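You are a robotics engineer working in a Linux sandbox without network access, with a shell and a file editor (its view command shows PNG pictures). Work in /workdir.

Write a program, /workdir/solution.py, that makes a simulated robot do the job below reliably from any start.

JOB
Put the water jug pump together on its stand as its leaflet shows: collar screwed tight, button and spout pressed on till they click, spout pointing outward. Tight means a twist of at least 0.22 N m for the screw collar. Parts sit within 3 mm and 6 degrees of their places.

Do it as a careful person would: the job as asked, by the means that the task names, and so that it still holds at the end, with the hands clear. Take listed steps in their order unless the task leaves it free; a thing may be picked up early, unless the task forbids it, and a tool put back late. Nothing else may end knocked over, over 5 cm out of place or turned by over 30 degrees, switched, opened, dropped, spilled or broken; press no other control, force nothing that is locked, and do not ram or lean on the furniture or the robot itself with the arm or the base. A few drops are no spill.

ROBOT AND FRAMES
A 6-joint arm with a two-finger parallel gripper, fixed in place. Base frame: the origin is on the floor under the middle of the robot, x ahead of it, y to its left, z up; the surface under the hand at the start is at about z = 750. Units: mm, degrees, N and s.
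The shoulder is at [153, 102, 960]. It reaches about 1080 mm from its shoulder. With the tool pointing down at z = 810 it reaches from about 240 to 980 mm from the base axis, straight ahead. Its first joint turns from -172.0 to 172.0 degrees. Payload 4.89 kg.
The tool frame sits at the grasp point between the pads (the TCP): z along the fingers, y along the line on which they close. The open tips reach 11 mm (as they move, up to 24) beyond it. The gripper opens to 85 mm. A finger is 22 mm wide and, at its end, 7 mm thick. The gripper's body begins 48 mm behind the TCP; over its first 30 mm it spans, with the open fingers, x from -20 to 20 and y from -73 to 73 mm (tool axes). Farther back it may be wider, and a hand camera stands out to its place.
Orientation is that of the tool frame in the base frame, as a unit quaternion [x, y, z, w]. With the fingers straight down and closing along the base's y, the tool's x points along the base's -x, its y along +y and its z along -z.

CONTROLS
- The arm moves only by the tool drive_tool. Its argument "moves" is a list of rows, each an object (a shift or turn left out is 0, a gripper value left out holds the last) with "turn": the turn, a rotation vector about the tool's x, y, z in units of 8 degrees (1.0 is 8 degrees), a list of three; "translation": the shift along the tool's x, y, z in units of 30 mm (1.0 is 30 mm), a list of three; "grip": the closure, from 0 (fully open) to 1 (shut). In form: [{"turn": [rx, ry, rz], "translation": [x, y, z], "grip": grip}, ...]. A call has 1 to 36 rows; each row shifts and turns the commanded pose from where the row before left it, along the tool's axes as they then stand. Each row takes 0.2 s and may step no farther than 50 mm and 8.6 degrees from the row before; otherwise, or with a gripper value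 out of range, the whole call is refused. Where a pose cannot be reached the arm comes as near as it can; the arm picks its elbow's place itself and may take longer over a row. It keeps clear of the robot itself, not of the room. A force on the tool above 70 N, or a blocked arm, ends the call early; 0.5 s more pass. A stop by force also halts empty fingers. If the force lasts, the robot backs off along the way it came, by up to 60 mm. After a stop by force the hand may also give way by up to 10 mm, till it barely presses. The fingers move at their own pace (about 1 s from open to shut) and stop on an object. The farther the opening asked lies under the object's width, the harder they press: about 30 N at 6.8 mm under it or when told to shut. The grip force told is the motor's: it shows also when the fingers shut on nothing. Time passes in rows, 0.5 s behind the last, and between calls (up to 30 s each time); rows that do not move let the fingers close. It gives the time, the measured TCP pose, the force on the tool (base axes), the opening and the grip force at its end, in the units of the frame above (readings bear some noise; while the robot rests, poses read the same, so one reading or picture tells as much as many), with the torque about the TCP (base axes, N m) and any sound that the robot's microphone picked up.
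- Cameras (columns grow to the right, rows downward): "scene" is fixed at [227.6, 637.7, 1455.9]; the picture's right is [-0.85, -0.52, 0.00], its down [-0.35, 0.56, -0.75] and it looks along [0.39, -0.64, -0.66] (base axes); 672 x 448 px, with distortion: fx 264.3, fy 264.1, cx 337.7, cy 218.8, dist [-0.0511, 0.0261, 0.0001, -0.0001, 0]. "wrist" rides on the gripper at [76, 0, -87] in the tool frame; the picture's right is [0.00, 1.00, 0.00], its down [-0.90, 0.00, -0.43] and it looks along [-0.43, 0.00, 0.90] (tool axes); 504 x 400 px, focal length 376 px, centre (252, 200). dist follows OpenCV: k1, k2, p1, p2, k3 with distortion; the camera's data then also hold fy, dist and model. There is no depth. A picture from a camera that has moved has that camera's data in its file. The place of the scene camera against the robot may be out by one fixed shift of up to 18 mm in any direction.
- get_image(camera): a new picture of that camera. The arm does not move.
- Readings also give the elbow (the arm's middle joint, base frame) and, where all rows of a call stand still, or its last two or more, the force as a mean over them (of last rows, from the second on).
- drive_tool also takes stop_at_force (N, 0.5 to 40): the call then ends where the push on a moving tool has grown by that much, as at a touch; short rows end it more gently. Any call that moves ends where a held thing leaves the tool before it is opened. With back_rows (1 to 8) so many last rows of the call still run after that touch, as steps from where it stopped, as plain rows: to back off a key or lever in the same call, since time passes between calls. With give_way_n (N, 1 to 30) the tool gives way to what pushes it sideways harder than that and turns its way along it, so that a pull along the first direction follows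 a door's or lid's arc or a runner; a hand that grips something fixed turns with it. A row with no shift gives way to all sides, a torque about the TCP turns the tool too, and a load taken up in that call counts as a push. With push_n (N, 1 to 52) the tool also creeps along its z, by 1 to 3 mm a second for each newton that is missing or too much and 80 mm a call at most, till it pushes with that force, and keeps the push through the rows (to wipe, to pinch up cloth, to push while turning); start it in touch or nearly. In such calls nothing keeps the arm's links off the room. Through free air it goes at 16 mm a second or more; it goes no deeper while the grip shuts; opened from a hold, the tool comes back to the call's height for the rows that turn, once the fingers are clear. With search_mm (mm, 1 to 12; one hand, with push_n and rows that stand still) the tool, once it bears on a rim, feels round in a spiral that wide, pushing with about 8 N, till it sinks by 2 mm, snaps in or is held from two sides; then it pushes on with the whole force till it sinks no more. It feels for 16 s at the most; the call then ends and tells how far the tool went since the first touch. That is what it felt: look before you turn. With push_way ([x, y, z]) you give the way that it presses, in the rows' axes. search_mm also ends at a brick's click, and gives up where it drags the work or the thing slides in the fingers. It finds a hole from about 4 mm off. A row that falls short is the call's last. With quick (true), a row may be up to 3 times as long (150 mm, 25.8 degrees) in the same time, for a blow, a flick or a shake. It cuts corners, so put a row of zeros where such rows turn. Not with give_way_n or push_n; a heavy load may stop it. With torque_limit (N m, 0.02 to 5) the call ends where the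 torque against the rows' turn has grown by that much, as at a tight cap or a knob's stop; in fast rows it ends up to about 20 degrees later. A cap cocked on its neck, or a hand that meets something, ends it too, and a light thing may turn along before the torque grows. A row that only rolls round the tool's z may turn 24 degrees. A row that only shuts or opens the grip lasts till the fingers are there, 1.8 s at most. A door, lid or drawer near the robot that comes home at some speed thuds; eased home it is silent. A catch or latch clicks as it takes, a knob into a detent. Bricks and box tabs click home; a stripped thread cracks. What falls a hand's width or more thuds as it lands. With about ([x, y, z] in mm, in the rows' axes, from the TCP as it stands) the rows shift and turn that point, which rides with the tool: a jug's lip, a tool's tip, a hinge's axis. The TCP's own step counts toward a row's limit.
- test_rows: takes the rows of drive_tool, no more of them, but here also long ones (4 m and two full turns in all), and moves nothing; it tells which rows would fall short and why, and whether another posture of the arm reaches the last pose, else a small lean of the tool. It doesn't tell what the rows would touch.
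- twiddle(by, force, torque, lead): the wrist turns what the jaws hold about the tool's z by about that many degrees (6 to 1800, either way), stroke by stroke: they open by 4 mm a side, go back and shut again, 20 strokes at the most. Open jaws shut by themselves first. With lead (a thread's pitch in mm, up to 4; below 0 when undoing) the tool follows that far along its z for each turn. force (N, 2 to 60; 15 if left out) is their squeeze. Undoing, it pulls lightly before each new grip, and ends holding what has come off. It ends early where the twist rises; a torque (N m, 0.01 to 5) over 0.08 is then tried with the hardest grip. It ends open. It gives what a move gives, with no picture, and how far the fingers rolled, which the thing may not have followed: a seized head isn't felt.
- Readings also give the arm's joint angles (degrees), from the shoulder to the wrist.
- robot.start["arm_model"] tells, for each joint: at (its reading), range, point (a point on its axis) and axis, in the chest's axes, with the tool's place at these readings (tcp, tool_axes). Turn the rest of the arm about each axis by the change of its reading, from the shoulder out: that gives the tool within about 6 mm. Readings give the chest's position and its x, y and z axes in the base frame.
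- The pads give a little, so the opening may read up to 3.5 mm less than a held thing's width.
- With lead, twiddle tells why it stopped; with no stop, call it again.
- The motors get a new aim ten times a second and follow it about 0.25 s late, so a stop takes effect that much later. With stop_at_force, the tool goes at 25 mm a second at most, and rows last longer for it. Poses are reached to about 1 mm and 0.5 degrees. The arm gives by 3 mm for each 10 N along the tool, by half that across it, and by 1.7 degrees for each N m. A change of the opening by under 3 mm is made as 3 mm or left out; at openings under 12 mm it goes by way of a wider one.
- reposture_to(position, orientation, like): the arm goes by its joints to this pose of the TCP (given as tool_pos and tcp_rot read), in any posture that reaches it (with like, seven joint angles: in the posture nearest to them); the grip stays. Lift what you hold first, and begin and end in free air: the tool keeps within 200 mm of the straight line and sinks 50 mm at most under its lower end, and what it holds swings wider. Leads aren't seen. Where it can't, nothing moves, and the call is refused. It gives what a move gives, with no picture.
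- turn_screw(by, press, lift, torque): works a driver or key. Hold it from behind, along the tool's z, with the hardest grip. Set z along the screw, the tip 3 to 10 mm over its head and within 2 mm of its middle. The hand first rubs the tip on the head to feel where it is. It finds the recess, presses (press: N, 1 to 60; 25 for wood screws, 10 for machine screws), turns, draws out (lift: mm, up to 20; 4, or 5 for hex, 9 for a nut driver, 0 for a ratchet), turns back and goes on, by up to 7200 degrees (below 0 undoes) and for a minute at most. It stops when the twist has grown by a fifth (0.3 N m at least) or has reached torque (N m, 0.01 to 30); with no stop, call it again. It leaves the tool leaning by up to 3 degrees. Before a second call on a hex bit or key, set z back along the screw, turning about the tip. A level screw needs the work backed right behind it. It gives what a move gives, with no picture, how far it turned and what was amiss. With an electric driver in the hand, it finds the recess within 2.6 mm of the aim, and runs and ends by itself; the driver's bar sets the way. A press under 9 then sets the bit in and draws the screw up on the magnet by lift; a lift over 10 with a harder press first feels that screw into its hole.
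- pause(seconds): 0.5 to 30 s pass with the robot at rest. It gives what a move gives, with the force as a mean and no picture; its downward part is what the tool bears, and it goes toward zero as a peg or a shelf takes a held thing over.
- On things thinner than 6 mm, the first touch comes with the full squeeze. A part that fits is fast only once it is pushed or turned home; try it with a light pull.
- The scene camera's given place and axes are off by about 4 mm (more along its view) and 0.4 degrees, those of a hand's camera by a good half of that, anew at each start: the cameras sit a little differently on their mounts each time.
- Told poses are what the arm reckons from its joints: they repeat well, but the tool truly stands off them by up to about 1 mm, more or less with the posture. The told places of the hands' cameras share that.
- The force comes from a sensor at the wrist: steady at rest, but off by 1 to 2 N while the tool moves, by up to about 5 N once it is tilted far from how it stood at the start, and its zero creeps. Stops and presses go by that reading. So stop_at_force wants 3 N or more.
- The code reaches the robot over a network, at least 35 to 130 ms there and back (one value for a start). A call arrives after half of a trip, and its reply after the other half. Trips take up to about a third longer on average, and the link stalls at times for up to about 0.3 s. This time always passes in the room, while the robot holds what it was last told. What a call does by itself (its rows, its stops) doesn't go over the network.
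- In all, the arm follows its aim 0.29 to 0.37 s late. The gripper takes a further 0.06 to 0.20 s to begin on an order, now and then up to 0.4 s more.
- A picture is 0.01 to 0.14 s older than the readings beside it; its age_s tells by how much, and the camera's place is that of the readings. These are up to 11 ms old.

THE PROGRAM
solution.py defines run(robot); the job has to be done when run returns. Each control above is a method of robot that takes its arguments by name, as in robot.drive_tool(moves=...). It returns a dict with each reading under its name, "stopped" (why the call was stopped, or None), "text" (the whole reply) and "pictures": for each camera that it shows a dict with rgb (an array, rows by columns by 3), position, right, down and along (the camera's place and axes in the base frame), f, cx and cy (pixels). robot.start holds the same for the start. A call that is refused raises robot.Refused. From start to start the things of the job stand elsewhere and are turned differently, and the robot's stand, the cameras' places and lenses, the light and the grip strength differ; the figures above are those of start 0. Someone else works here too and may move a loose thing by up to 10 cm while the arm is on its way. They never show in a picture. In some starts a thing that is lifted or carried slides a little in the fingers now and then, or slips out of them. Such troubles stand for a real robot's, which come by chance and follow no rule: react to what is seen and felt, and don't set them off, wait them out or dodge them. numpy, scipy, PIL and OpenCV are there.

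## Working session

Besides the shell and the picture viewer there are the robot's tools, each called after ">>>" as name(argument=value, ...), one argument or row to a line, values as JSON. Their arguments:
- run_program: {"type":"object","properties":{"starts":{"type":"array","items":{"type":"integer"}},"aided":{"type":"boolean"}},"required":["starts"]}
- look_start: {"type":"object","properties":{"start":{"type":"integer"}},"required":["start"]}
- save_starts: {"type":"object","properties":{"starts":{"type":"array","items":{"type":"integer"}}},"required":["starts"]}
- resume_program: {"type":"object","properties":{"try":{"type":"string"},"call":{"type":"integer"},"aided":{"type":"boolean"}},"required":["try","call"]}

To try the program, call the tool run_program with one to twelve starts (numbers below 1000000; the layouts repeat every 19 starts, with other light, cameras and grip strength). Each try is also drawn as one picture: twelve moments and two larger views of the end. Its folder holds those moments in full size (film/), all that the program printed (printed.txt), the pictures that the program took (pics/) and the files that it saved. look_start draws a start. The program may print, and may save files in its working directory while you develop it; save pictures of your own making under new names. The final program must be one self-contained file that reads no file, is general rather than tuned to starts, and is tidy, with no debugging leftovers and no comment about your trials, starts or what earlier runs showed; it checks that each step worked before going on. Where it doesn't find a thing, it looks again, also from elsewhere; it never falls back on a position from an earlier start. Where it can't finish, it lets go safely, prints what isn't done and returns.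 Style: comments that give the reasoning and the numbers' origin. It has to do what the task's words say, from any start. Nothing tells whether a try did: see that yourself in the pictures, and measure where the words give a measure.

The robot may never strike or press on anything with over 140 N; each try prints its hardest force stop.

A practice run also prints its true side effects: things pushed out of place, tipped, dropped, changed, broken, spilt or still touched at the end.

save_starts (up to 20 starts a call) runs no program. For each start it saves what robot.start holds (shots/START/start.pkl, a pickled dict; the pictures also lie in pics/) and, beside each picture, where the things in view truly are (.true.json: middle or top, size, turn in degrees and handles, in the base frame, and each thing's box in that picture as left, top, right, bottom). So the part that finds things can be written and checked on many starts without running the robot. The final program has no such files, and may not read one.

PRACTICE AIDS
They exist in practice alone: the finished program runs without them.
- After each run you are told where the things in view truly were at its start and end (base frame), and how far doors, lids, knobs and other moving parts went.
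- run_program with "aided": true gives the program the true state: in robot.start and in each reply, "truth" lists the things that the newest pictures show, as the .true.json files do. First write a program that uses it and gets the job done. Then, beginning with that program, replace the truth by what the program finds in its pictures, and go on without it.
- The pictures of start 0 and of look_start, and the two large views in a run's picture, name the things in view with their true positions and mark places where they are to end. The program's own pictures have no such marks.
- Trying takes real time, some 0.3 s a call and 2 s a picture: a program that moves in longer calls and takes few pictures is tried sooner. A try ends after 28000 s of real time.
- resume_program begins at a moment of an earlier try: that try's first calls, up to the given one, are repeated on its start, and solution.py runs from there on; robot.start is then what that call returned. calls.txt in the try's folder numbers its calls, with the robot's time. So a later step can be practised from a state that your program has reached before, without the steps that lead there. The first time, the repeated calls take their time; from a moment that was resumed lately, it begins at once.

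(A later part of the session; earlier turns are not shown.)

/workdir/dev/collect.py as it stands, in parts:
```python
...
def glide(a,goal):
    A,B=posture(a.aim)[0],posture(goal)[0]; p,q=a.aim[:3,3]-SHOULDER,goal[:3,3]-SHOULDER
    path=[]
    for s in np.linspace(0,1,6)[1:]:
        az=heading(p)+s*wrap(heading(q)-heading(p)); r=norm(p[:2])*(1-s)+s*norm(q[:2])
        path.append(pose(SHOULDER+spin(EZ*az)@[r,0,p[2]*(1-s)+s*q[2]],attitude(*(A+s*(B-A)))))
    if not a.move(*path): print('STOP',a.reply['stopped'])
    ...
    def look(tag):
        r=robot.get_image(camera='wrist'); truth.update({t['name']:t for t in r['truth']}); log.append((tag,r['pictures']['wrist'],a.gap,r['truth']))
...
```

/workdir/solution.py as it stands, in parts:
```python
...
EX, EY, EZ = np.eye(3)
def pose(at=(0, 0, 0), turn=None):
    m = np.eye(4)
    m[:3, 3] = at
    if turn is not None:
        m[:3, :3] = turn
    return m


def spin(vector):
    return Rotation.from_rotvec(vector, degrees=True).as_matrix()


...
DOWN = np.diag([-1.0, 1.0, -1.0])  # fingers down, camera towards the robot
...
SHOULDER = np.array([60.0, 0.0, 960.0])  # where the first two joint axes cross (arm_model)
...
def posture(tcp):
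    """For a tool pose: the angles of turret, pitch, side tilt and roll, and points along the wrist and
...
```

```bash
cd /workdir; cat src/a_geom.py src/b_shape.py src/c_parts.py
```

```text
import cv2
import numpy as np
from scipy.spatial import cKDTree
from scipy.spatial.transform import Rotation

# ---------------------------------------------------------------------------
# Poses are 4 x 4 matrices; lengths in mm, angles in degrees.
# ---------------------------------------------------------------------------
EX, EY, EZ = np.eye(3)


def pose(at=(0, 0, 0), turn=None):
    m = np.eye(4)
    m[:3, 3] = at
    if turn is not None:
        m[:3, :3] = turn
    return m


def spin(vector):
    return Rotation.from_rotvec(vector, degrees=True).as_matrix()


def turn_of(matrix):
    return Rotation.from_matrix(matrix[:3, :3]).as_rotvec(degrees=True)


def inv(m):
    return pose(-m[:3, :3].T @ m[:3, 3], m[:3, :3].T)


def apply(m, points):
    return np.asarray(points, float) @ m[:3, :3].T + m[:3, 3]


def norm(v):
    return np.linalg.norm(v, axis=-1)


def unit(v):
    return v / np.maximum(norm(v), 1e-9)[..., None]


def wrap(angle):
    return (angle + 180.0) % 360.0 - 180.0


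def heading(v):
    return float(np.degrees(np.arctan2(v[1], v[0])))


def angle_between(a, b):
    return float(np.degrees(np.arctan2(norm(np.cross(a, b)), a @ b)))


def swing(a, b):
    """The shortest turn that takes direction a to direction b."""
    return spin(unit(np.cross(a, b)) * angle_between(a, b))


def tilt_of(m):
    return angle_between(m[:3, 2], EZ)


def upright(at, yaw=0.0):
    return pose(at, spin(EZ * yaw))


# ---------------------------------------------------------------------------
# Shapes: what a thing's outline looks like from any side.
# ---------------------------------------------------------------------------
class Shape:
    """A rigid thing made of turned pieces, prisms and pipes."""
    SPACING = 2.5  # between outline points, about 5 px in a close view

    def __init__(self):
        self.creases = np.zeros((0, 6))  # sharp edges: point, tangent
        self.hoops = np.zeros((0, 8))    # round walls: middle, axis, radius, slope
        self.skin = np.zeros((0, 3))     # points all over the surface
        self.solids = []
        self.thin = False

    def _along(self, a, b):
        count = max(1, round(norm(b - a) / self.SPACING))
        return a + ((np.arange(count) + 0.5) / count)[:, None] * (b - a)

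    def _circle(self, radius):
        count = max(8, round(2 * np.pi * radius / self.SPACING))
        a = np.arange(count) * 2 * np.pi / count
        return np.c_[np.cos(a), np.sin(a), 0 * a]

    @staticmethod
    def _section(polygon):
        """A test for points in a polygon that is shrunk by 0.5 mm, so that an edge does not hide itself."""
        low = polygon.min(0) - 2
        mask = np.zeros(((polygon.max(0) + 2 - low) * 4).astype(int)[::-1], np.uint8)
        cv2.fillPoly(mask, [np.round((polygon - low) * 4).astype(np.int32)], 1)
        mask = cv2.erode(mask, np.ones((5, 5), np.uint8)) > 0
        return lambda a, b: mask[np.clip((b - low[1]) * 4 + 0.5, 0, mask.shape[0] - 1).astype(int),
                                 np.clip((a - low[0]) * 4 + 0.5, 0, mask.shape[1] - 1).astype(int)]

    def lathe(self, profile, rims, at=(0, 0, 0)):
        """A turned piece. profile: (r, z) corners, anticlockwise; rims: those that show as edges."""
        profile, at = np.array(profile, float), np.array(at, float)
        for r, z in rims:
            u = self._circle(r)
            self.creases = np.r_[self.creases, np.c_[at + r * u + z * EZ, np.cross(EZ, u)]]
        for a, b in zip(profile, np.roll(profile, -1, 0)):
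            for r, z in self._along(a, b):
                self.skin = np.r_[self.skin, at + r * self._circle(r) + z * EZ]
                if r > 0 and b[1] - a[1] > 0.5 * norm(b - a) and norm(b - a) > 1.9:
                    self.hoops = np.r_[self.hoops, [[*(at + z * EZ), *EZ, r, (b[0] - a[0]) / (b[1] - a[1])]]]
        within = self._section(np.where(profile == 0, [-2, 0], profile))
        self.solids.append(lambda p: within(np.hypot(p[..., 0] - at[0], p[..., 1] - at[1]), p[..., 2] - at[2]))
        return self

    def prism(self, section, x0, x1, edges=True):
        """A bar along x with the given (y, z) section."""
        section = np.array(section, float)
        for a, b in zip(section, np.roll(section, -1, 0)):
            for p, q in (([x0, *a], [x0, *b]), ([x1, *a], [x1, *b]), ([x0, *a], [x1, *a])):
                points = self._along(np.array(p), np.array(q))
                self.skin = np.r_[self.skin, points]
                if edges:
                    self.creases = np.r_[self.creases, np.c_[points, 0 * points + unit(np.subtract(q, p))]]
        within = self._section(section)
        self.solids.append(lambda p: within(p[..., 1], p[..., 2]) & (p[..., 0] > x0 + 0.5) & (p[..., 0] < x1 - 0.5))
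        return self

    def pipe(self, path, radius):
        """A round pipe along a line of points."""
        path = np.array(path, float)
        middles = []
        for a, b in zip(path[:-1], path[1:]):
            axis = unit(b - a)
            for middle in self._along(a, b):
                middles.append(middle)
                self.hoops = np.r_[self.hoops, [[*middle, *axis, radius, 0]]]
                self.skin = np.r_[self.skin, middle + radius * self._circle(radius) @ swing(EZ, axis).T]
        tree = cKDTree(middles[1:-1])
        self.solids.append(lambda p: tree.query(p, distance_upper_bound=radius)[0] < radius - 0.5)
        return self

    def wire(self, path):
        """A wire: so thin that it shows as one line and hides nothing."""
        self.creases = np.c_[path, unit(np.gradient(path, axis=0))]
        self.skin, self.thin = path, True
        return self

    def holds(self, points):
        """Which points (shape's frame) lie in the material."""
        return np.any([solid(points) for solid in self.solids] + [np.zeros(points.shape[:-1], bool)], 0)

    def hides(self, points, eye):
        """Which points this shape hides from the eye (all in the shape's frame)."""
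        low, high = self.skin.min(0), self.skin.max(0)
        ray = unit(eye - points)
        near, far = np.sort([(low - points) / (ray + 1e-9), (high - points) / (ray + 1e-9)], 0)
        near, far = np.maximum(near.max(1), 1.2), np.minimum(far.min(1), norm(eye - points))
        hidden, some = np.zeros(len(points), bool), far > near
        if some.any():
            steps = np.minimum(near[some, None] + np.arange(0, (far - near).max(), 1.2), far[some, None])
            hidden[some] = self.holds(points[some, None] + steps[..., None] * ray[some, None]).any(1)
        return hidden

    def outline(self, eye):
        """Points and tangents of all edges that the eye (shape's frame) sees."""
        middle, axis, radius, slope = self.hoops[:, :3], self.hoops[:, 3:6], self.hoops[:, 6], self.hoops[:, 7]
        height = ((eye - middle) * axis).sum(1)
        across = eye - middle - height[:, None] * axis
        cosine = (radius + slope * height) / np.maximum(norm(across), 1e-6)  # where a ray grazes the wall
        grazed, edges = np.abs(cosine) < 0.95, [self.creases]
        for side in (1, -1):
            sine = side * np.sqrt(np.maximum(1 - cosine ** 2, 0))
            out = cosine[:, None] * unit(across) + sine[:, None] * np.cross(axis, unit(across))
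            edges.append(np.c_[middle + radius[:, None] * out, unit(axis + slope[:, None] * out)][grazed])
        edges = np.concatenate(edges)
        edges = edges[~self.hides(edges[:, :3], eye)]
        return edges[:, :3], edges[:, 3:]


# ---------------------------------------------------------------------------
# The things of the job. Sizes were measured in close pictures, to about 0.2 mm.
# Each part's z runs up its axis from its foot; x points to the pump's outlet.
# ---------------------------------------------------------------------------
def bar(half_width, z0, z1):
    return [(-half_width, z0), (half_width, z0), (half_width, z1), (-half_width, z1)]


def coil():
    """Nine right-hand turns, of which the first and the last lie nearly flat."""
    turns = np.arange(0, 9, 1 / 32)
    z = np.interp(turns, [0, 0.5, 1, 1.5, 7.5, 8, 8.5, 9], [0.7, 0.8, 2.2, 6.2, 58.3, 62.7, 64, 64.3])
    return np.c_[13.7 * np.cos(2 * np.pi * turns), 13.7 * np.sin(2 * np.pi * turns), z]


PRONG = [(19.1, 24), (19.1, 80), (10.8, 80), (7.85, 75.4), (7.85, 58)]
FOLDS = 13.1 + 8.1 * np.arange(5)

STAND = (Shape()
         .lathe([(20.5, 24), (27.7, 24), (27.7, 62.4), (26, 65.2), (21.2, 65.2), (20.5, 62)],
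                [(26, 65.2), (21.2, 65.2), (27.7, 62.4), (27.7, 24)])
         .prism(PRONG + [(-y, z) for y, z in PRONG[::-1]], 36.3, 48.5)
         .prism(bar(75, 0, 23.2), -79.8, 110.2))
BUNG = Shape().lathe([(8.8, 0), (18.3, 0), (19.8, 7.9), (26.8, 7.9), (26.8, 16), (8.8, 16)],
                     [(26.8, 16), (8.8, 16), (26.8, 7.9), (18.3, 0), (8.8, 0)])
BODY = (Shape()
        .lathe([(28.7, 0), (32.2, 0), (32.2, 29.4), (30.3, 34.9), (24.7, 34.9), (24.7, 45), (25.2, 46), (25.2, 57),
                (22.8, 57), (22.8, 34), (8, 34), (6.5, 32), (6.5, 28), (28.7, 28)],
               [(25.2, 57), (22.8, 57), (32.2, 0), (28.7, 0), (30.3, 34.9), (24.7, 34.9), (6.5, 32)])
        .lathe([(0, 17.7), (9.4, 17.7), (9.4, 40.8), (6.6, 40.8), (6.6, 22), (0, 22)],
               [(9.4, 40.8), (6.6, 40.8), (9.4, 17.7)], at=(64.8, 0, 0))
        .prism(bar(6.7, 18.4, 25.8), 32, 56))
RISER = Shape().lathe([(0, 0), (5.2, 0), (6, 3), (6, 45.6), (11.1, 45.6), (11.1, 48.6), (6, 48.6), (6, 66), (5, 68), (0, 68)],
                      [(3.6, 68), (11.1, 48.6), (11.1, 45.6), (5.2, 0)])
RING = Shape().lathe([(6.35, 0), (11, 0), (11, 14), (6.35, 14)], [(11, 14), (6.35, 14), (11, 0), (6.35, 0)])
SPRING = Shape().wire(coil())
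BELLOWS = Shape().lathe([(18.9, 0), (19.3, 0), (21.3, 2), (21.3, 6), (24.6, 6), (24.6, 9), (17.6, 9)]
                        + [corner for z in FOLDS for corner in ((20.6, z), (17.6, z + 4))]
                        + [(17.6, 51), (18.9, 51), (18.9, 53.8), (4.9, 53.8), (4.9, 62.5), (4, 64), (0, 64),
                           (0, 49), (15.5, 49), (15.5, 3)],
                        [(19.1, 0), (24.6, 6), (24.6, 9), (18.9, 51), (18.9, 53.8), (3.8, 64)] + [(20.6, z) for z in FOLDS])
COLLAR = Shape().lathe([(26, 0), (28.8, 0), (28.8, 20), (21.1, 20), (21.1, 18), (26, 18)],
                       [(28.8, 20), (21.1, 20), (28.8, 0), (26, 0)])
BUTTON = Shape().lathe([(0, 0), (24.6, 0), (24.6, 14.8), (23, 16.3), (12, 18.3), (0, 19)], [(24.6, 0), (24.5, 14.8)])
SPOUT = (Shape()
         .lathe([(0, 0), (5, 0), (6, 2), (6, 15), (9.2, 15), (9.2, 34.6), (0, 34.6)], [(9.2, 15), (9.2, 34.6), (5, 0)])
         .pipe([(x, 0, z) for x, z in ((0, 34.6), (0, 63.8), (1, 69.5), (4, 74.4), (8.5, 78), (14, 79.7), (50.5, 84.3),
                                       (55.8, 84), (60.6, 82), (64.5, 78.4), (66.9, 73.8), (71.1, 60.4))], 5.25))
```

```bash
cd /workdir; cat src/d_hand.py src/e_vision.py src/f_arm.py
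```

```text
# ---------------------------------------------------------------------------
# The robot's own shape and reach.
# ---------------------------------------------------------------------------
DOWN = np.diag([-1.0, 1.0, -1.0])  # fingers down, camera towards the robot
FULL_GAP = 85.3
SHOULDER = np.array([60.0, 0.0, 960.0])  # where the first two joint axes cross (arm_model)
UPPER_ARM, FOREARM, SIDE_STEP, WRIST, HAND = 425.0, 392.0, 133.9, 100.0, 242.0  # link lengths (arm_model)


def tip_reach(gap):
    """How far the tips reach beyond the TCP: they swing on 55 mm links, 24 mm out when shut, 11 when open."""
    return 24.2 - 55 + np.sqrt(55 ** 2 - (gap / 2 - 7) ** 2)


def hand_boxes(gap):
    """The hand as boxes in the tool frame: low corners, high corners, and the room each wants round it.
    The sizes are the data sheet's and those seen in pictures. The two pads come first, the camera last."""
    tip, y = tip_reach(gap), gap / 2
    finger = [(11, y, y + 7.5, tip - 38, tip, 0.5),
              (8, y + 7, y + 16, tip - 20, tip - 8, 0.5),
              (9, y + 7, y + 23, tip - 38, tip - 20, 1),
              (19, max(7, y - 1), y + 32, tip - 52, tip - 38, 1),
              (20, max(7, y / 2 + 3), min(y + 44, 73), -50, tip - 52, 1)]
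    boxes = [(-x, min(s * y0, s * y1), z0, x, max(s * y0, s * y1), z1, room)
             for x, y0, y1, z0, z1, room in finger for s in (1, -1)]
    boxes += [(-20, -73, -90, 20, 73, -48, 1),
              (-39, -45, -195, 39, 45, -78, 3),
              (-62, -18, -140, -39, 18, -80, 3),
              (39, -26, -135, 110, 26, -70, 4)]
    boxes = np.array(boxes, float)
    return boxes[:, :3], boxes[:, 3:6], boxes[:, 6]


def posture(tcp):
    """For a tool pose: the angles of turret, pitch, side tilt and roll, and points along the wrist and
    forearm. None where the arm, elbow up, does not get there with some travel to spare."""
    along = tcp[:3, 2]
    wrist = tcp[:3, 3] - HAND * along - SHOULDER
    if norm(wrist[:2]) < 200:
        return None
    turret = heading(wrist) - np.degrees(np.arcsin(SIDE_STEP / norm(wrist[:2])))
    out = np.array([np.cos(np.radians(turret)), np.sin(np.radians(turret)), 0])
    side = np.array([-out[1], out[0], 0])
    link = unit(np.cross(along, side))
    end = wrist - WRIST * link - SIDE_STEP * side
    span = norm(end)
    roll = heading((-link @ tcp[:3, 0], link @ tcp[:3, 1]))
    if not 230 < span < UPPER_ARM + FOREARM - 8 or abs(roll) > 168 or abs(along @ side) > 0.94 or end @ out < 60:
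        return None
    reach = (span ** 2 + UPPER_ARM ** 2 - FOREARM ** 2) / (2 * span)
    elbow = (reach * end + np.sqrt(UPPER_ARM ** 2 - reach ** 2) * np.cross(end, side)) / span
    points = [wrist + 30 * along, wrist - 20 * along, wrist - WRIST * link + 10 * side,
              end + 60 * side, end, 0.75 * end + 0.25 * elbow, 0.5 * (end + elbow)]
    angles = turret, heading((link @ out, link[2])), np.degrees(np.arcsin(along @ side)), roll
    return np.array(angles), SHOULDER + np.array(points)


def attitude(turret, pitch, tilt, roll):
    """The tool's orientation from the angles of posture()."""
    return spin(EZ * turret) @ spin(-EY * pitch) @ spin(EX * tilt) @ DOWN @ spin(EZ * roll)


def outward(point):
    """The heading from the robot's turret to a point."""
    return heading(point - SHOULDER)

# ---------------------------------------------------------------------------
# Seeing: shapes are fitted to the edges in pictures of the hand camera.
# ---------------------------------------------------------------------------
class View:
    """One picture with its camera, its brightness slopes and the pixels that the fingers cover."""

    def __init__(self, picture, gap=None):
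        self.rgb, self.f = picture["rgb"], picture["f"]
        self.centre = np.array([picture["cx"], picture["cy"]]) - 0.5  # pixel middles lie at whole numbers
        axes = np.array([picture[k] for k in ("right", "down", "along")]).T
        self.told = pose(picture["position"], Rotation.from_matrix(axes).as_matrix())
        self.camera = self.told
        image = cv2.GaussianBlur(self.rgb.astype(np.float32), (0, 0), 0.7)
        image *= 128 / np.percentile(image, 60)
        self.slope = [cv2.Sobel(image, -1, 1 - k, k, scale=1 / 8) for k in (0, 1)]
        # The median slope is that of the grain; an edge counts half when it is 3 times as steep.
        self.faint = max(3 * float(np.median(norm(self.slope[0]))), 2.5)
        self.clear = np.zeros(self.rgb.shape[:2], np.uint8)
        self.clear[2:-2, 2:-2] = 1

    def pixels(self, points):
        """Pixels of points given in the camera's frame."""
        return self.centre + self.f * points[..., :2] / np.maximum(points[..., 2:], 1.0)

    def shows(self, uv):
        i = np.clip(np.round(uv).astype(int), 0, np.array(self.clear.shape[::-1]) - 1)
        return self.clear[i[..., 1], i[..., 0]] > 0

    def edges(self, shape, place, others=()):
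        """The visible outline of a shape at a place in the camera's frame: points, pixels, normals."""
        points, tangents = shape.outline(inv(place)[:3, 3])
        points, tangents = apply(place, points), tangents @ place[:3, :3].T
        uv = self.pixels(points)
        run = self.pixels(points + 0.1 * tangents) - uv
        keep = self.shows(uv) & (norm(run) > 0.03 * self.f / points[:, 2])  # not seen end on
        for other, where in others:
            back = inv(where) @ self.camera
            keep[keep] = ~other.hides(apply(back, points[keep]), back[:3, 3])
        return points[keep], uv[keep], unit(run[keep])[:, ::-1] * [1, -1]

    def across(self, uv, normals, offsets, thin):
        """How much of an edge (thin: of a line) lies at each offset along each normal."""
        nx, ny = normals[:, 0, None, None], normals[:, 1, None, None]

        def slopes(shifts):
            at = (uv[:, None, None] + shifts[:, None, None] * normals[:, None, None]
                  + np.array([-1.5, 0, 1.5])[:, None] * (normals[:, ::-1] * [-1, 1])[:, None, None])
            at = at.astype(np.float32).reshape(len(uv), -1, 2)
            return np.array([cv2.remap(s, at, None, cv2.INTER_LINEAR).reshape(len(uv), -1, 3, 3).mean(2)
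                             for s in self.slope])
        gx, gy = (slopes(offsets - 1.5) - slopes(offsets + 1.5)) / 2 if thin else slopes(offsets)
        return np.maximum(norm(gx * nx + gy * ny) - norm(gx * ny - gy * nx), 0)

    def match(self, uv, normals, reach, thin):
        """For each outline pixel the offset to the likeliest edge nearby, and how clear that is (0 to 1)."""
        offsets = np.arange(-reach - 1, reach + 1.01, 0.5)
        g = self.across(uv, normals, offsets, thin)
        before, mid, after = g[:, :-2], g[:, 1:-1], g[:, 2:]
        clarity = mid ** 2 / (mid ** 2 + self.faint ** 2) * ((mid >= before) & (mid > after))
        merit = clarity * mid ** 0.25 * np.exp(-(offsets[1:-1] / reach) ** 2 * 1.5)
        pick = np.arange(len(uv)), merit.argmax(1)
        bend = np.minimum(before[pick] - 2 * mid[pick] + after[pick], -1e-6)
        return offsets[1:-1][pick[1]] + np.clip(0.25 * (before - after)[pick] / bend, -0.3, 0.3), clarity[pick]


def adjust(shape, views, place, spread, reaches=(8, 5, 3, 2, 2), others=()):
    """Least squares on the edges. place(x, view) is the shape's pose in that view's camera;
    x starts at 0 with the given spread. Returns x and the share of the outline that lies on edges."""
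    spread = np.array(spread, float)
    x, share = np.zeros(len(spread)), 0.0
    for reach in reaches:
        rows, misses, clarity = [], [], []
        for view in views:
            now = place(x, view)
            points, uv, normals = view.edges(shape, now, others)
            if len(uv) < 8:
                continue
            own = apply(inv(now), points)
            rows.append(np.array([((view.pixels(apply(place(x + d, view), own)) - uv) * normals).sum(1) / 0.01
                                  for d in 0.01 * np.eye(len(x))]).T)
            miss, clear = view.match(uv, normals, reach, shape.thin)
            misses.append(miss)
            clarity.append(clear)
        if not rows:
            return x, 0.0
        rows, misses, clarity = map(np.concatenate, (rows, misses, clarity))
        step = np.zeros(len(x))
        for _ in range(5):
            # Neighbouring points err together, hence the factor 0.25 against the spread.
            weight = 0.25 * clarity / (1 + ((misses - rows @ step) / (0.3 * reach)) ** 2) / (0.3 * reach) ** 2
            step = np.linalg.solve(rows.T * weight @ rows + np.diag(spread ** -2.0),
                                   rows.T @ (weight * misses) - x / spread ** 2)
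        x = x + step
        share = float(np.mean(clarity * np.exp(-((misses - rows @ step) / 1.2) ** 2)))
    return x, share


def nudged(start, x, middle):
    """A pose shifted by x[:3] and turned by x[3:6] (its own axes) about a point of its own."""
    return start @ pose(middle + x[:3], spin(x[3:6])) @ pose(-middle)


def fit(shape, views, start, spread=(10, 10, 10, 15, 15, 15), **options):
    """The pose near start in which the shape fits the views best, and the share that fits."""
    middle = EZ * shape.skin[:, 2].mean()
    x, share = adjust(shape, views, lambda x, view: inv(view.camera) @ nudged(start, x, middle), spread, **options)
    return nudged(start, x, middle), share


# ---------------------------------------------------------------------------
# The arm.
# ---------------------------------------------------------------------------
def between(a, b, share):
    return pose(a[:3, 3] + share * (b[:3, 3] - a[:3, 3]), a[:3, :3] @ spin(share * turn_of(inv(a) @ b)))


class Arm:
    def __init__(self, robot):
        self.robot, self.reply = robot, robot.start
        self.aim = self.tcp  # rows count from the commanded pose, so it is tracked here

    @property
    def tcp(self):
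        return pose(self.reply["tool_pos"], Rotation.from_quat(self.reply["tcp_rot"]).as_matrix())

    @property
    def gap(self):
        return self.reply["finger_gap"]

    @property
    def force(self):
        return np.array(self.reply["wrist_force"])

    def rows(self, path, step, turn=8.0):
        rows, last = [], self.aim
        for goal in path:
            start = last
            count = int(max(norm(goal[:3, 3] - start[:3, 3]) / step, norm(turn_of(inv(start) @ goal)) / turn)) + 1
            for i in range(count):
                now = between(start, goal, (i + 1) / count)
                change = inv(last) @ now
                rows.append({"translation": (change[:3, 3] / 30).tolist(), "turn": (turn_of(change) / 8).tolist()})
                last = now
        return rows

    def drive(self, rows, **options):
        self.reply = self.robot.drive_tool(moves=rows, **options)
        for row in rows:
            self.aim = self.aim @ pose(np.multiply(row.get("translation", [0, 0, 0]), 30),
                                       spin(np.multiply(row.get("turn", [0, 0, 0]), 8)))
        off = inv(self.aim) @ self.tcp
        if self.reply["stopped"] or norm(off[:3, 3]) > 2.5 or norm(turn_of(off)) > 1:
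            self.aim = self.tcp
        return not self.reply["stopped"]

    def move(self, *path, step=45.0, turn=8.0, **options):
        rows = self.rows(path, step, turn)
        return all(self.drive(rows[i:i + 36], **options) for i in range(0, len(rows), 36))

    def open_to(self, gap):
        self.drive([{"grip": float(np.clip(1 - gap / FULL_GAP, 0, 1))}])
```

```bash
cd /workdir; cat dev/lib.py dev/collect.py dev/showlog.py; cat dev/proto.py
```

```text
import glob,pickle,json,time,sys,os
for _f in sorted(glob.glob('/workdir/src/[a-z]_*.py')): exec(compile(open(_f).read(),_f,'exec'))
def overlay(view,items,sc=3,pad=12,others=(),gamma=0.75):
    pts=[view.edges(s,inv(view.camera)@T,others)[1] for s,T in items]
    allp=np.concatenate(pts)
    if not len(allp): return np.zeros((50,50,3),np.uint8)
    lo=np.maximum(allp.min(0)-pad,0).astype(int); hi=(allp.max(0)+pad).astype(int)
    im=view.rgb[lo[1]:hi[1],lo[0]:hi[0],::-1]
    im=cv2.resize((255*(im/255.)**gamma).astype(np.uint8),None,fx=sc,fy=sc,interpolation=cv2.INTER_CUBIC)
    for k,uv in enumerate(pts):
        for p in uv: cv2.circle(im,tuple(np.round(((p-lo+0.5)*sc-0.5)*8).astype(int)),8,[(0,255,0),(255,0,255),(0,255,255)][k%3],-1,cv2.LINE_AA,3)
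    return im[::-1,::-1].copy()
def sheet(ims,out,W=1900):
    rows=[[]]
    for i in ims:
        if sum(j.shape[1] for j in rows[-1])+i.shape[1]>W and rows[-1]: rows.append([])
        rows[-1].append(i)
    R=[]
    for r in rows:
        h=max(i.shape[0] for i in r); x=np.hstack([np.pad(i,((0,h-i.shape[0]),(0,0),(0,0))) for i in r]); R.append(x)
    w=max(r.shape[1] for r in R)
    cv2.imwrite(out,np.vstack([np.pad(r,((0,0),(0,w-r.shape[1]),(0,0))) for r in R]))
np.set_printoptions(precision=2,suppress=True,linewidth=160)
import pickle
MOUNT=pose((77.05,-0.15,-86.25),np.array([[0,1,0],[-0.9024,0,-0.4309],[-0.4309,0,0.9024]]).T)
def sight(point,distance,turn=0,lean=0):
    R=spin(EZ*outward(point))@spin(-EY*lean)@spin(EZ*turn)@DOWN
    return pose(point,R)@pose(-apply(MOUNT,distance*unit(np.array([0,-0.1,1.]))))
def glide(a,goal):
    A,B=posture(a.aim)[0],posture(goal)[0]; p,q=a.aim[:3,3]-SHOULDER,goal[:3,3]-SHOULDER
    path=[]
    for s in np.linspace(0,1,6)[1:]:
        az=heading(p)+s*wrap(heading(q)-heading(p)); r=norm(p[:2])*(1-s)+s*norm(q[:2])
        path.append(pose(SHOULDER+spin(EZ*az)@[r,0,p[2]*(1-s)+s*q[2]],attitude(*(A+s*(B-A)))))
    if not a.move(*path): print('STOP',a.reply['stopped'])
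def run(robot):
    a=Arm(robot); log=[]; truth={t['name']:t for t in robot.start['truth']}
    def look(tag):
        r=robot.get_image(camera='wrist'); truth.update({t['name']:t for t in r['truth']}); log.append((tag,r['pictures']['wrist'],a.gap,r['truth']))
    az=outward(a.tcp[:3,3])
    for d in (0,30,-30):
        glide(a,pose(SHOULDER+spin(EZ*(az+d))@[420,0,120],spin(EZ*(az+d))@spin(-EY*33)@DOWN)); look('first')
        if abs(wrap(outward(np.array(truth['pump stand']['centre']))-az-d))<25: break
    F=upright((*truth['pump stand']['centre'][:2],750),truth['pump spout']['yaw']+90)@pose((228,0,0))
    for x,ys in ((-370,(400,200,0,-200,-400)),(-150,(-380,-190,0,190,380))):
        for y in ys:
            P=apply(F,(x,y,0))
            for lean in (0,10,20,30,40):
                G=sight(P,390,0,lean)
                if posture(G): break
            print(x,y,lean,G[:3,3].round()); glide(a,G); look('survey')
    t=truth['pump stand']; T=upright((*t['centre'][:2],750),t['yaw'])@pose((-15.2,0,0))
    glide(a,sight(T[:3,3]+[0,0,200],200))
    for d,y in ((300,0),(190,0),(190,65),(190,-65)):
        glide(a,sight(T[:3,3]+[0,0,50],d,y)); look('cal')
    pickle.dump(log,open('log.pkl','wb'))
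import sys,pickle,cv2,numpy as np
L=pickle.load(open(sys.argv[1]+'/log.pkl','rb'))
sel=eval(sys.argv[2]) if len(sys.argv)>2 else range(len(L))
sc=float(sys.argv[3]) if len(sys.argv)>3 else 0.6
ims=[]
for i in sel:
    if i>=len(L): continue
    e=L[i]; im=e[1]['rgb'][::-1,::-1,::-1].copy(); im=cv2.resize(im,None,fx=sc,fy=sc,interpolation=cv2.INTER_AREA if sc<1 else cv2.INTER_CUBIC)
    cv2.putText(im,'%d %s'%(i,e[0]),(3,14),0,0.5,(0,255,255),1); ims.append(im)
n=int(1850//ims[0].shape[1])
while len(ims)%n: ims.append(ims[0]*0)
cv2.imwrite('pics/log.png',np.vstack([np.hstack(ims[i:i+n]) for i in range(0,len(ims),n)]))
print(len(L),[e[0] for e in L])
import pickle
np.set_printoptions(precision=2,suppress=True,linewidth=160)
MOUNT=pose((77.05,-0.15,-86.25),np.array([[0,1,0],[-0.9024,0,-0.4309],[-0.4309,0,0.9024]]).T)
class Lost(Exception): pass
class P:
    def __init__(s,robot):
        s.r=robot; s.a=Arm(robot); s.cal=np.eye(4); s.log=[]
        s.truth={t['name']:t for t in robot.start.get('truth',[])}
    def look(s,tag=''):
        r=s.r.get_image(camera='wrist'); v=View(r['pictures']['wrist']); v.camera=v.told@s.cal
        s.truth.update({t['name']:t for t in r.get('truth',[])})
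        s.log.append((tag,r['pictures']['wrist'],s.a.gap,s.cal)); return v
    def tool(s,at,yaw=0): return pose(at,spin(EZ*yaw)@DOWN)
    def say(s,tag): r=s.a.reply; print(tag,s.a.tcp[:3,3],'F',r['wrist_force'],'T',r['ft_torque'],'gap',r['finger_gap'],r['gripper_force'],r['stopped'],[l for l in r['text'].split('\n') if not any(l.startswith(k) for k in ('clock','tool_pos','tcp_rot','wrist_f','ft_t','finger','gripper','joint','elbow','chest','stopped'))])
    def up(s,z=960): T=s.a.aim.copy(); T[2,3]=z; s.a.move(T)
    def calibrate(s):
        t=s.truth['pump stand']; T=upright((*t['centre'][:2],750),t['yaw'])@pose((-15.2,0,0))
        V=[]
        s.a.move(s.tool(T[:3,3]+[0,0,220]))
        for h,y in ((220,0),(125,0),(125,80),(125,-80)):
            s.a.move(s.tool(T[:3,3]+[0,0,h],y)); V.append(s.look('cal'))
        x,sh=adjust(STAND,V,lambda x,v: inv(v.told@pose(x[4:7],spin(x[7:])))@T@upright(x[:3],x[3]),[3,3,.3,3,2,2,2,.3,.3,.3])
        s.cal=pose(x[4:7],spin(x[7:])); s.stand=T@upright(x[:3],x[3]); print('cal',x,sh,s.stand[:3,3])
    def locate(s,name,shape,h,off=(0,0,0),yaws=(0,)):
        for k in range(4):
            t=s.truth[name]; c=np.array(t['centre'],float)
            s.a.move(s.tool((c[0],c[1],960)))
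            s.look(); t=s.truth[name]; c=np.array(t['centre'],float)
            V=[]
            for y in (50,0):
                s.a.move(s.tool(c+[0,0,h/2+60],y)); V.append(s.look(name))
            if norm(np.array(s.truth[name]['centre'])-c)<2: break
            print('moved',name); s.up()
        T,sh=max((fit(shape,V,upright(c,t['yaw']+y)@pose(np.array(off)-[0,0,h/2]),spread=(2,2,1,1,1,10),reaches=(5,3,2,2)) for y in yaws),key=lambda r:r[1])
        print(name,T[:3,3],tilt_of(T),sh); return T
    def pick(s,T,ztip,width,yaw=0,x=0,open_=None,squeeze=8):
        G=s.tool(apply(T,[x,0,ztip])+[0,0,tip_reach(width)],yaw)
        s.a.open_to(open_ or min(85,width+16))
        s.a.move(pose((0,0,50))@G); s.a.move(G,stop_at_force=5); s.say('at')
        s.a.open_to(width-squeeze); s.say('grip')
        held=inv(s.a.tcp)@T
        s.a.move(pose((0,0,30))@G,step=10); s.up(1000); s.say('lifted')
        return held
    def inhand(s,shape,held,tag):
        v=s.look(tag); tool=v.told@inv(MOUNT)
        T,sh=fit(shape,[v],tool@held,spread=(1,.5,1,1,3,2),reaches=(5,3,2,2))
        d=inv(held)@inv(tool)@T; print('inhand',d[:3,3],turn_of(d),sh)
        return inv(tool)@T
    def seat(s,held,z,above,yaw=0,x=0,force=6,keyed=False,over=4):
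        goal=s.stand@pose((x,0,z))
        if not keyed:
            G=s.tool((0,0,0),yaw); R=swing((G@held)[:3,2],EZ)@(G@held)[:3,:3]; goal=pose(goal[:3,3],R)
        G=goal@inv(held)
        H=pose((0,0,above))@G; U=H.copy(); U[2,3]=max(1000,H[2,3])
        s.a.move(U,H); s.look('above')
        if s.a.reply['gripper_force']<5 or s.a.reply['stopped']: s.say('LOST'); s.a.open_to(85); s.look('lost'); raise Lost
        s.a.move(pose((0,0,-over))@G,step=3,stop_at_force=force); s.say('seat')
        print('part z',(s.a.tcp@held)[2,3]-s.stand[2,3],'xy',(inv(s.stand)@s.a.tcp@held)[:2,3]); s.look('seated')
    def press(s,n,rows=6,**k):
        s.a.drive([{}]*rows,push_n=n,**k); s.say('push%d'%n); s.a.aim=s.a.tcp
    def release(s,by,name):
        s.a.open_to(s.a.gap+by); s.say('open'); s.a.move(pose((0,0,60))@s.a.aim,step=10); s.a.open_to(85); s.look('after'); print('TRUE',s.truth[name]); s.up(1000)
def run(robot):
    s=P(robot)
    try: job(s)
    finally: pickle.dump(s.log,open('log.pkl','wb'))
```

```bash
cd /workdir; cat dev/p3.py dev/p4.py dev/p5.py dev/p6.py dev/t2.py; find runs -type f | head -80; du -sh runs shots; ls shots/0 shots/0/*; cat shots/0/pics/*scene*.true.json | head -80
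```

```text
def job(s):
    a=s.a; s.calibrate(); s.up(); sy=heading(s.stand[:3,0]); Z=[44]
    def bung():
        T=s.locate('neck bung',BUNG,16); h=s.pick(T,8.5,53.5); h=s.inhand(BUNG,h,'bung held')
        s.seat(h,57.3,25,yaw=sy+180); s.press(15); print((a.tcp@h)[2,3]-750); s.release(8,'neck bung')
    def body():
        T=s.locate('pump body',BODY,57,(-21,0,0)); h=s.pick(T,37,50,yaw=wrap(heading(T[:3,0])+180)); h=s.inhand(BODY,h,'body held')
        s.seat(h,40,45,keyed=True); s.press(15); print((a.tcp@h)[2,3]-750); s.release(8,'pump body')
        Z[0]=s.truth['pump body']['centre'][2]-28.5-750
    def riser():
        zb=Z[0]
        T=s.locate('riser tube',RISER,68); h=s.pick(T,60,12); h=s.inhand(RISER,h,'riser held')
        s.seat(h,zb+34-45.6,75); s.press(6); print((a.tcp@h)[2,3]-750); s.release(4,'riser tube')
    def ring():
        zb=Z[0]
        T=s.locate('valve ring',RING,14); h=s.pick(T,8,22); h=s.inhand(RING,h,'ring held')
        s.seat(h,zb+49.5,25,over=0)
        if a.reply['stopped']: s.press(8,search_mm=3); print((a.tcp@h)[2,3]-750-zb)
        s.release(5,'valve ring')
        a.open_to(14); G=s.tool(s.stand[:3,3]+[0,0,zb+51+24]); a.move(pose((0,0,25))@G); a.move(pose((0,0,-2))@G,step=3,stop_at_force=8); s.say('ringpush'); s.press(10); s.look('ringpush'); print(s.truth['valve ring'],a.tcp[2,3]-24-750-zb); s.up(1000)
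    def spring():
        zb=Z[0]
        T=s.locate('pump spring',SPRING,65); h=s.pick(T,40,29); h=s.inhand(SPRING,h,'spring held')
        s.seat(h,zb+34,35); s.release(8,'pump spring')
    def bellows():
        zb=Z[0]
        T=s.locate('pump bellows',BELLOWS,64); h=s.pick(T,30,41); h=s.inhand(BELLOWS,h,'bellows held')
        s.seat(h,zb+51,60); s.press(8); print((a.tcp@h)[2,3]-750-zb); s.release(8,'pump bellows')
    def collar():
        zb=Z[0]
        T=s.locate('screw collar',COLLAR,20); h=s.pick(T,10,57.6); h=s.inhand(COLLAR,h,'collar held')
        s.seat(h,zb+42,85); s.press(8); print((a.tcp@h)[2,3]-750-zb)
        print(s.stand,zb,h,s.cal)
    for f in (bung,body,riser,ring,spring,bellows,collar):
        for k in range(3):
            try: f(); break
            except Lost: pass
def job(s):
    a=s.a; s.say('begin'); C=np.array([654.4,97.85,0])
    def tr(): s.look('tw'); print('   ',[(s.truth[k]['centre'],s.truth[k]['yaw']) for k in ('screw collar','pump body','pump stand')])
    a.open_to(68); z=750+96+19.2
    stop=False
    for k in range(9):
        a.move(s.tool(C+[0,0,z],0)); a.move(s.tool(C+[0,0,z],88)); a.open_to(50); s.say('grip')
        a.drive([{'turn':[0,0,1.5]}]*15,push_n=4,torque_limit=0.12); s.say('stroke'); print('   yaw',heading(-a.tcp[:3,0])); tr()
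        if a.reply['stopped']: break
        a.aim=a.tcp; a.open_to(68)
    a.aim=a.tcp
    for k in range(22):
        a.drive([{'turn':[0,0,0.25]}]); s.say('step'); print('   yaw',heading(-a.tcp[:3,0])); tr()
        if abs(a.reply['ft_torque'][2])>0.9: break
def job(s):
    a=s.a; s.say('begin')
    s.stand=upright((654.23,97.85,749.87),-96.5); s.cal=pose((0.75,3.39,-4.89),spin(np.array([0.01,0.07,-0.05])))
    s.truth.update({'press button':dict(centre=[458,-87,759],yaw=0),'pump spout':dict(centre=[670,-199,808],yaw=-90)})
    s.release(10,'screw collar')
    def tr(n): s.look('tw'); print('   ',[(s.truth[k]['centre'],s.truth[k]['yaw'],s.truth[k]['tilt']) for k in (n,'pump bellows','pump body','pump stand')])
    T=s.locate('press button',BUTTON,19); h=s.pick(T,3,49.2); h=s.inhand(BUTTON,h,'button held')
    s.seat(h,148,20,over=6); tr('press button')
    for n in (4,8,12,16,20,25,30,35,40):
        s.press(n); print((a.tcp@h)[2,3]-750); tr('press button')
    s.release(8,'press button')
    T=s.locate('pump spout',SPOUT,90,(-33,0,0)); h=s.pick(T,35.5,10.5,yaw=wrap(heading(T[:3,0])+180),open_=34); h=s.inhand(SPOUT,h,'spout held')
    s.seat(h,43+40.8-15,25,x=64.8,keyed=True); tr('pump spout')
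    for n in (4,8,12,16,20,25,30,35,40):
        s.press(n); print((a.tcp@h)[2,3]-750); tr('pump spout')
    s.release(14,'pump spout')
def job(s):
    a=s.a; s.say('begin')
    s.stand=upright((654.23,97.85,749.87),-96.5); s.cal=pose((0.75,3.39,-4.89),spin(np.array([0.01,0.07,-0.05])))
    s.truth.update({'pump spout':dict(centre=[670,-199,808],yaw=-90)})
    def tr(n): s.look('tw'); print('   ',[(s.truth[k]['centre'],s.truth[k]['yaw'],s.truth[k]['tilt']) for k in (n,'pump bellows','pump body','pump stand') if k in s.truth])
    s.up(1000); a.open_to(85)
    T=s.locate('pump spout',SPOUT,90,(-33,0,0)); h=s.pick(T,35.5,10.5,yaw=wrap(heading(T[:3,0])),open_=34); h=s.inhand(SPOUT,h,'spout held'); tr('pump spout')
    s.seat(h,43+40.8-15,25,x=64.8,keyed=True,force=3); tr('pump spout')
    for n in (2,4,8,12,16,20,25,30,35,40):
        s.press(n); print((a.tcp@h)[2,3]-750); tr('pump spout')
        if 'heard' in a.reply['text']: break
    s.release(14,'pump spout'); tr('pump spout')
exec(open('/workdir/dev/lib.py').read())
for k in range(7,19):
    S=pickle.load(open(f'shots/{k}/start.pkl','rb'))
    tr={}
    for f in glob.glob(f'shots/{k}/pics/*.true.json'):
        for t in json.load(open(f))['things']: tr[t['name']]=t
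    B=tr.get('pump parts board') or tr.get('spout board') or tr['pump spout']
    L=tr.get('pump leaflet'); st=tr['pump stand']
    F=upright((*st['centre'][:2],750),B['yaw']+90)
    loc=lambda c: apply(inv(F),c)[:2].round().astype(int)
    print(k,'chest',S['chest position'],'tcp',S['tool_pos'],'j',S['joint angles'][0],S['joint angles'][-1],'st',st['centre'][:2],B['yaw'],'robot',loc((60,0,0)),'tcp',loc(S['tool_pos']))
    print('    ',' '.join('%s%s%s'%(n.split()[-1][:4] if 'board' not in n else n[:2]+'B',loc(t['centre']),('y%d'%wrap(t['yaw']-B['yaw'])) if 'board' in n or 'stand' in n or 'spout' in n or 'leaf' in n else '') for n,t in tr.items()))
print(S['arm_model'])
runs/013_start14/calls.txt
runs/013_start14/solution.py
runs/013_start14/printed.txt
runs/013_start14/log.pkl
runs/013_start14/film.png
runs/005_start1/calls.txt
runs/005_start1/solution.py
runs/005_start1/printed.txt
runs/005_start1/film.png
runs/014_start14/calls.txt
runs/014_start14/solution.py
runs/014_start14/printed.txt
runs/014_start14/log.pkl
runs/014_start14/film.png
runs/019_start18/calls.txt
runs/019_start18/solution.py
runs/019_start18/printed.txt
runs/019_start18/film.png
runs/007_start9/v_pump_bellows_0.png
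runs/007_start9/v_pump_bellows_1.png
runs/007_start9/v_pump_bellows_4.png
runs/007_start9/calls.txt
runs/007_start9/views.pkl
runs/007_start9/solution.py
runs/007_start9/printed.txt
runs/007_start9/v_pump_bellows_2.png
runs/007_start9/v_pump_bellows_3.png
runs/007_start9/film.png
runs/016_start14/calls.txt
runs/016_start14/solution.py
runs/016_start14/printed.txt
runs/016_start14/log.pkl
runs/016_start14/film.png
runs/004_start1/v_valve_ring_2.png
runs/004_start1/v_neck_bung_2.png
runs/004_start1/v_neck_bung_1.png
runs/004_start1/v_pump_spring_2.png
runs/004_start1/v_pump_bellows_0.png
runs/004_start1/v_pump_bellows_1.png
runs/004_start1/v_screw_collar_2.png
runs/004_start1/v_screw_collar_4.png
runs/004_start1/v_pump_body_0.png
runs/004_start1/v_pump_bellows_4.png
runs/004_start1/v_valve_ring_1.png
runs/004_start1/v_valve_ring_0.png
runs/004_start1/v_pump_spout_1.png
runs/004_start1/v_pump_stand_4.png
runs/004_start1/v_riser_tube_4.png
runs/004_start1/calls.txt
runs/004_start1/views.pkl
runs/004_start1/solution.py
runs/004_start1/v_screw_collar_0.png
runs/004_start1/v_screw_collar_1.png
runs/004_start1/v_neck_bung_4.png
runs/004_start1/v_pump_body_2.png
runs/004_start1/v_pump_stand_0.png
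runs/004_start1/v_pump_spout_4.png
runs/004_start1/v_pump_spring_3.png
runs/004_start1/v_pump_body_4.png
runs/004_start1/v_screw_collar_3.png
runs/004_start1/v_pump_stand_2.png
runs/004_start1/v_pump_spring_0.png
runs/004_start1/v_riser_tube_1.png
runs/004_start1/v_neck_bung_0.png
runs/004_start1/v_riser_tube_3.png
runs/004_start1/v_riser_tube_0.png
runs/004_start1/v_pump_spout_0.png
runs/004_start1/v_press_button_2.png
runs/004_start1/v_press_button_3.png
runs/004_start1/v_pump_spout_2.png
runs/004_start1/v_press_button_0.png
runs/004_start1/v_pump_stand_1.png
runs/004_start1/printed.txt
runs/004_start1/v_press_button_4.png
runs/004_start1/v_pump_spring_1.png
runs/004_start1/v_press_button_1.png
runs/004_start1/v_neck_bung_3.png
runs/004_start1/v_valve_ring_4.png
runs/004_start1/v_pump_bellows_2.png
runs/004_start1/v_riser_tube_2.png
259M	runs
41M	shots
shots/0/start.pkl

shots/0:
pics
start.pkl

shots/0/pics:
000_scene.json
000_scene.png
000_scene.true.json
000_wrist.json
000_wrist.png
000_wrist.true.json
{"time_s": 0.0, "things": [{"name": "pump stand", "centre": [641.0, -75.0, 790.0], "size": [190.0, 150.0, 80.0], "yaw": -71.0, "tilt": 0, "foot_top_z": [750.0, 830.0], "box": [318, 193, 364, 231]}, {"name": "neck bung", "centre": [615.0, 273.0, 762.0], "size": [53.0, 53.0, 16.0], "yaw": 123.0, "tilt": 16, "foot_top_z": [745.0, 780.0], "box": [285, 265, 302, 281]}, {"name": "pump body", "centre": [733.0, 245.0, 787.0], "size": [106.0, 64.0, 57.0], "yaw": 148.0, "tilt": 10, "foot_top_z": [748.0, 826.0], "box": [259, 234, 281, 260]}, {"name": "riser tube", "centre": [626.0, 349.0, 784.0], "size": [22.0, 22.0, 68.0], "yaw": -124.0, "tilt": 0, "foot_top_z": [750.0, 818.0], "box": [269, 277, 277, 292]}, {"name": "valve ring", "centre": [563.0, 118.0, 765.0], "size": [22.0,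 22.0, 14.0], "yaw": -31.0, "tilt": 0, "foot_top_z": [758.0, 772.0], "box": [330, 245, 336, 252]}, {"name": "pump spring", "centre": [478.0, 191.0, 782.0], "size": [30.0, 30.0, 65.0], "yaw": -27.0, "tilt": 0, "foot_top_z": [750.0, 815.0], "box": [339, 260, 348, 280]}, {"name": "pump bellows", "centre": [587.0, -400.0, 790.0], "size": [49.0, 49.0, 64.0], "yaw": 161.0, "tilt": 0, "foot_top_z": [758.0, 822.0], "box": [382, 166, 392, 180]}, {"name": "screw collar", "centre": [746.0, -361.0, 766.0], "size": [59.0, 59.0, 20.0], "yaw": -79.0, "tilt": 12, "foot_top_z": [749.0, 782.0], "box": [348, 167, 360, 176]}, {"name": "press button", "centre": [468.0, -260.0, 759.0], "size": [49.0, 49.0, 19.0], "yaw": -175.0, "tilt": 0, "foot_top_z": [750.0, 769.0], "box": [393, 197, 405, 207]}, {"name": "pump spout", "centre": [688.0, -345.0, 808.0], "size": [84.0, 18.0, 87.0], "yaw": -85.0, "tilt": 2, "foot_top_z": [763.0, 854.0], "box": [358, 158, 368, 178]}, {"name": "spout board", "centre": [630.0, -315.0, 764.0], "size": [200.0, 200.0, 28.0], "yaw": -85.0, "tilt": 0, "foot_top_z": [750.0, 778.0], "box": [342, 170, 398, 203]}]}
```

View /workdir/start0/pics/000_scene.png

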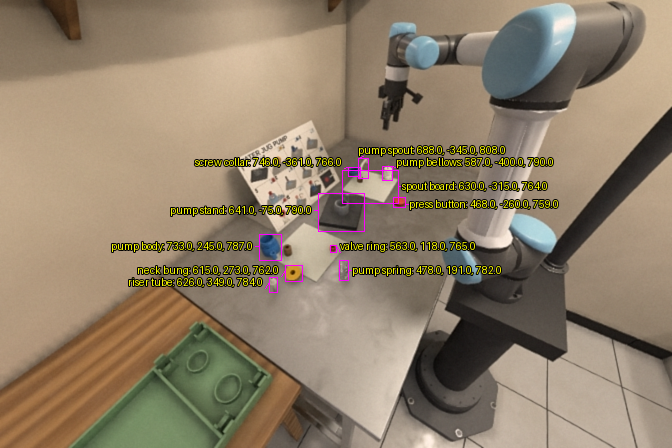

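View /workdir/start0/pics/000_wrist.png

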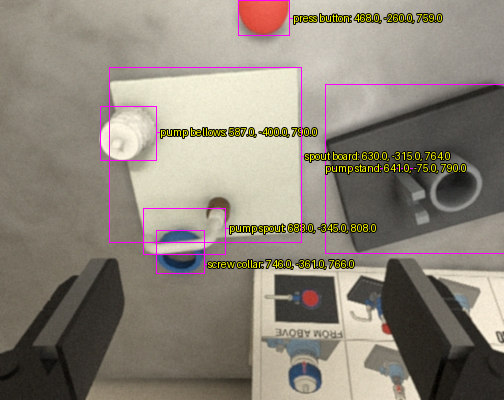

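```bash
cd /workdir; python - <<'E'
s=open('dev/collect.py').read()
a=s.index("    for d in (0,30,-30):"); b=s.index("    F=upright")
s=s[:a]+'''    for d in (0,50,-50):
        glide(a,pose(SHOULDER+spin(EZ*az)@[450,0,120],spin(EZ*(az+d))@spin(-EY*42)@DOWN)); look('first')
    print('pictures',list(robot.start['pictures']))
'''+s[b:]
s=s.replace("((-370,","((-335,").replace("print(x,y,lean,G[:3,3].round()); ","")
s=s.replace("    pickle.dump(log","    print(truth.get('pump leaflet'))\n    pickle.dump(log")
open('dev/collect.py','w').write(s)
E
cat src/[a-f]_*.py dev/collect.py > solution.py
python - <<'E'
exec(open('/workdir/dev/lib.py').read())
for d in (0,50,-50):
    r=posture(pose(SHOULDER+[450,0,120],spin(EZ*(d))@spin(-EY*42)@DOWN)); print(r[0] if r else None)
E
cat runs/020_start7/printed.txt | tail -30
```

```text
[-27.7   38.56  18.12 -21.31]
[-41.1   -0.99  41.99 -91.48]
[ -1.64  30.89 -30.    39.89]
-370 400 0 [ 306.  433. 1031.]
-370 200 0 [ 444.  318. 1031.]
-370 0 0 [ 588.  204. 1031.]
-370 -200 0 [ 738.   89. 1031.]
-370 -400 0 [ 891.  -31. 1031.]
-150 -380 20 [926. 127. 995.]
-150 -190 0 [ 874.  254. 1031.]
-150 0 0 [ 733.  367. 1031.]
-150 190 0 [ 594.  478. 1031.]
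-150 380 0 [ 459.  591. 1031.]
```

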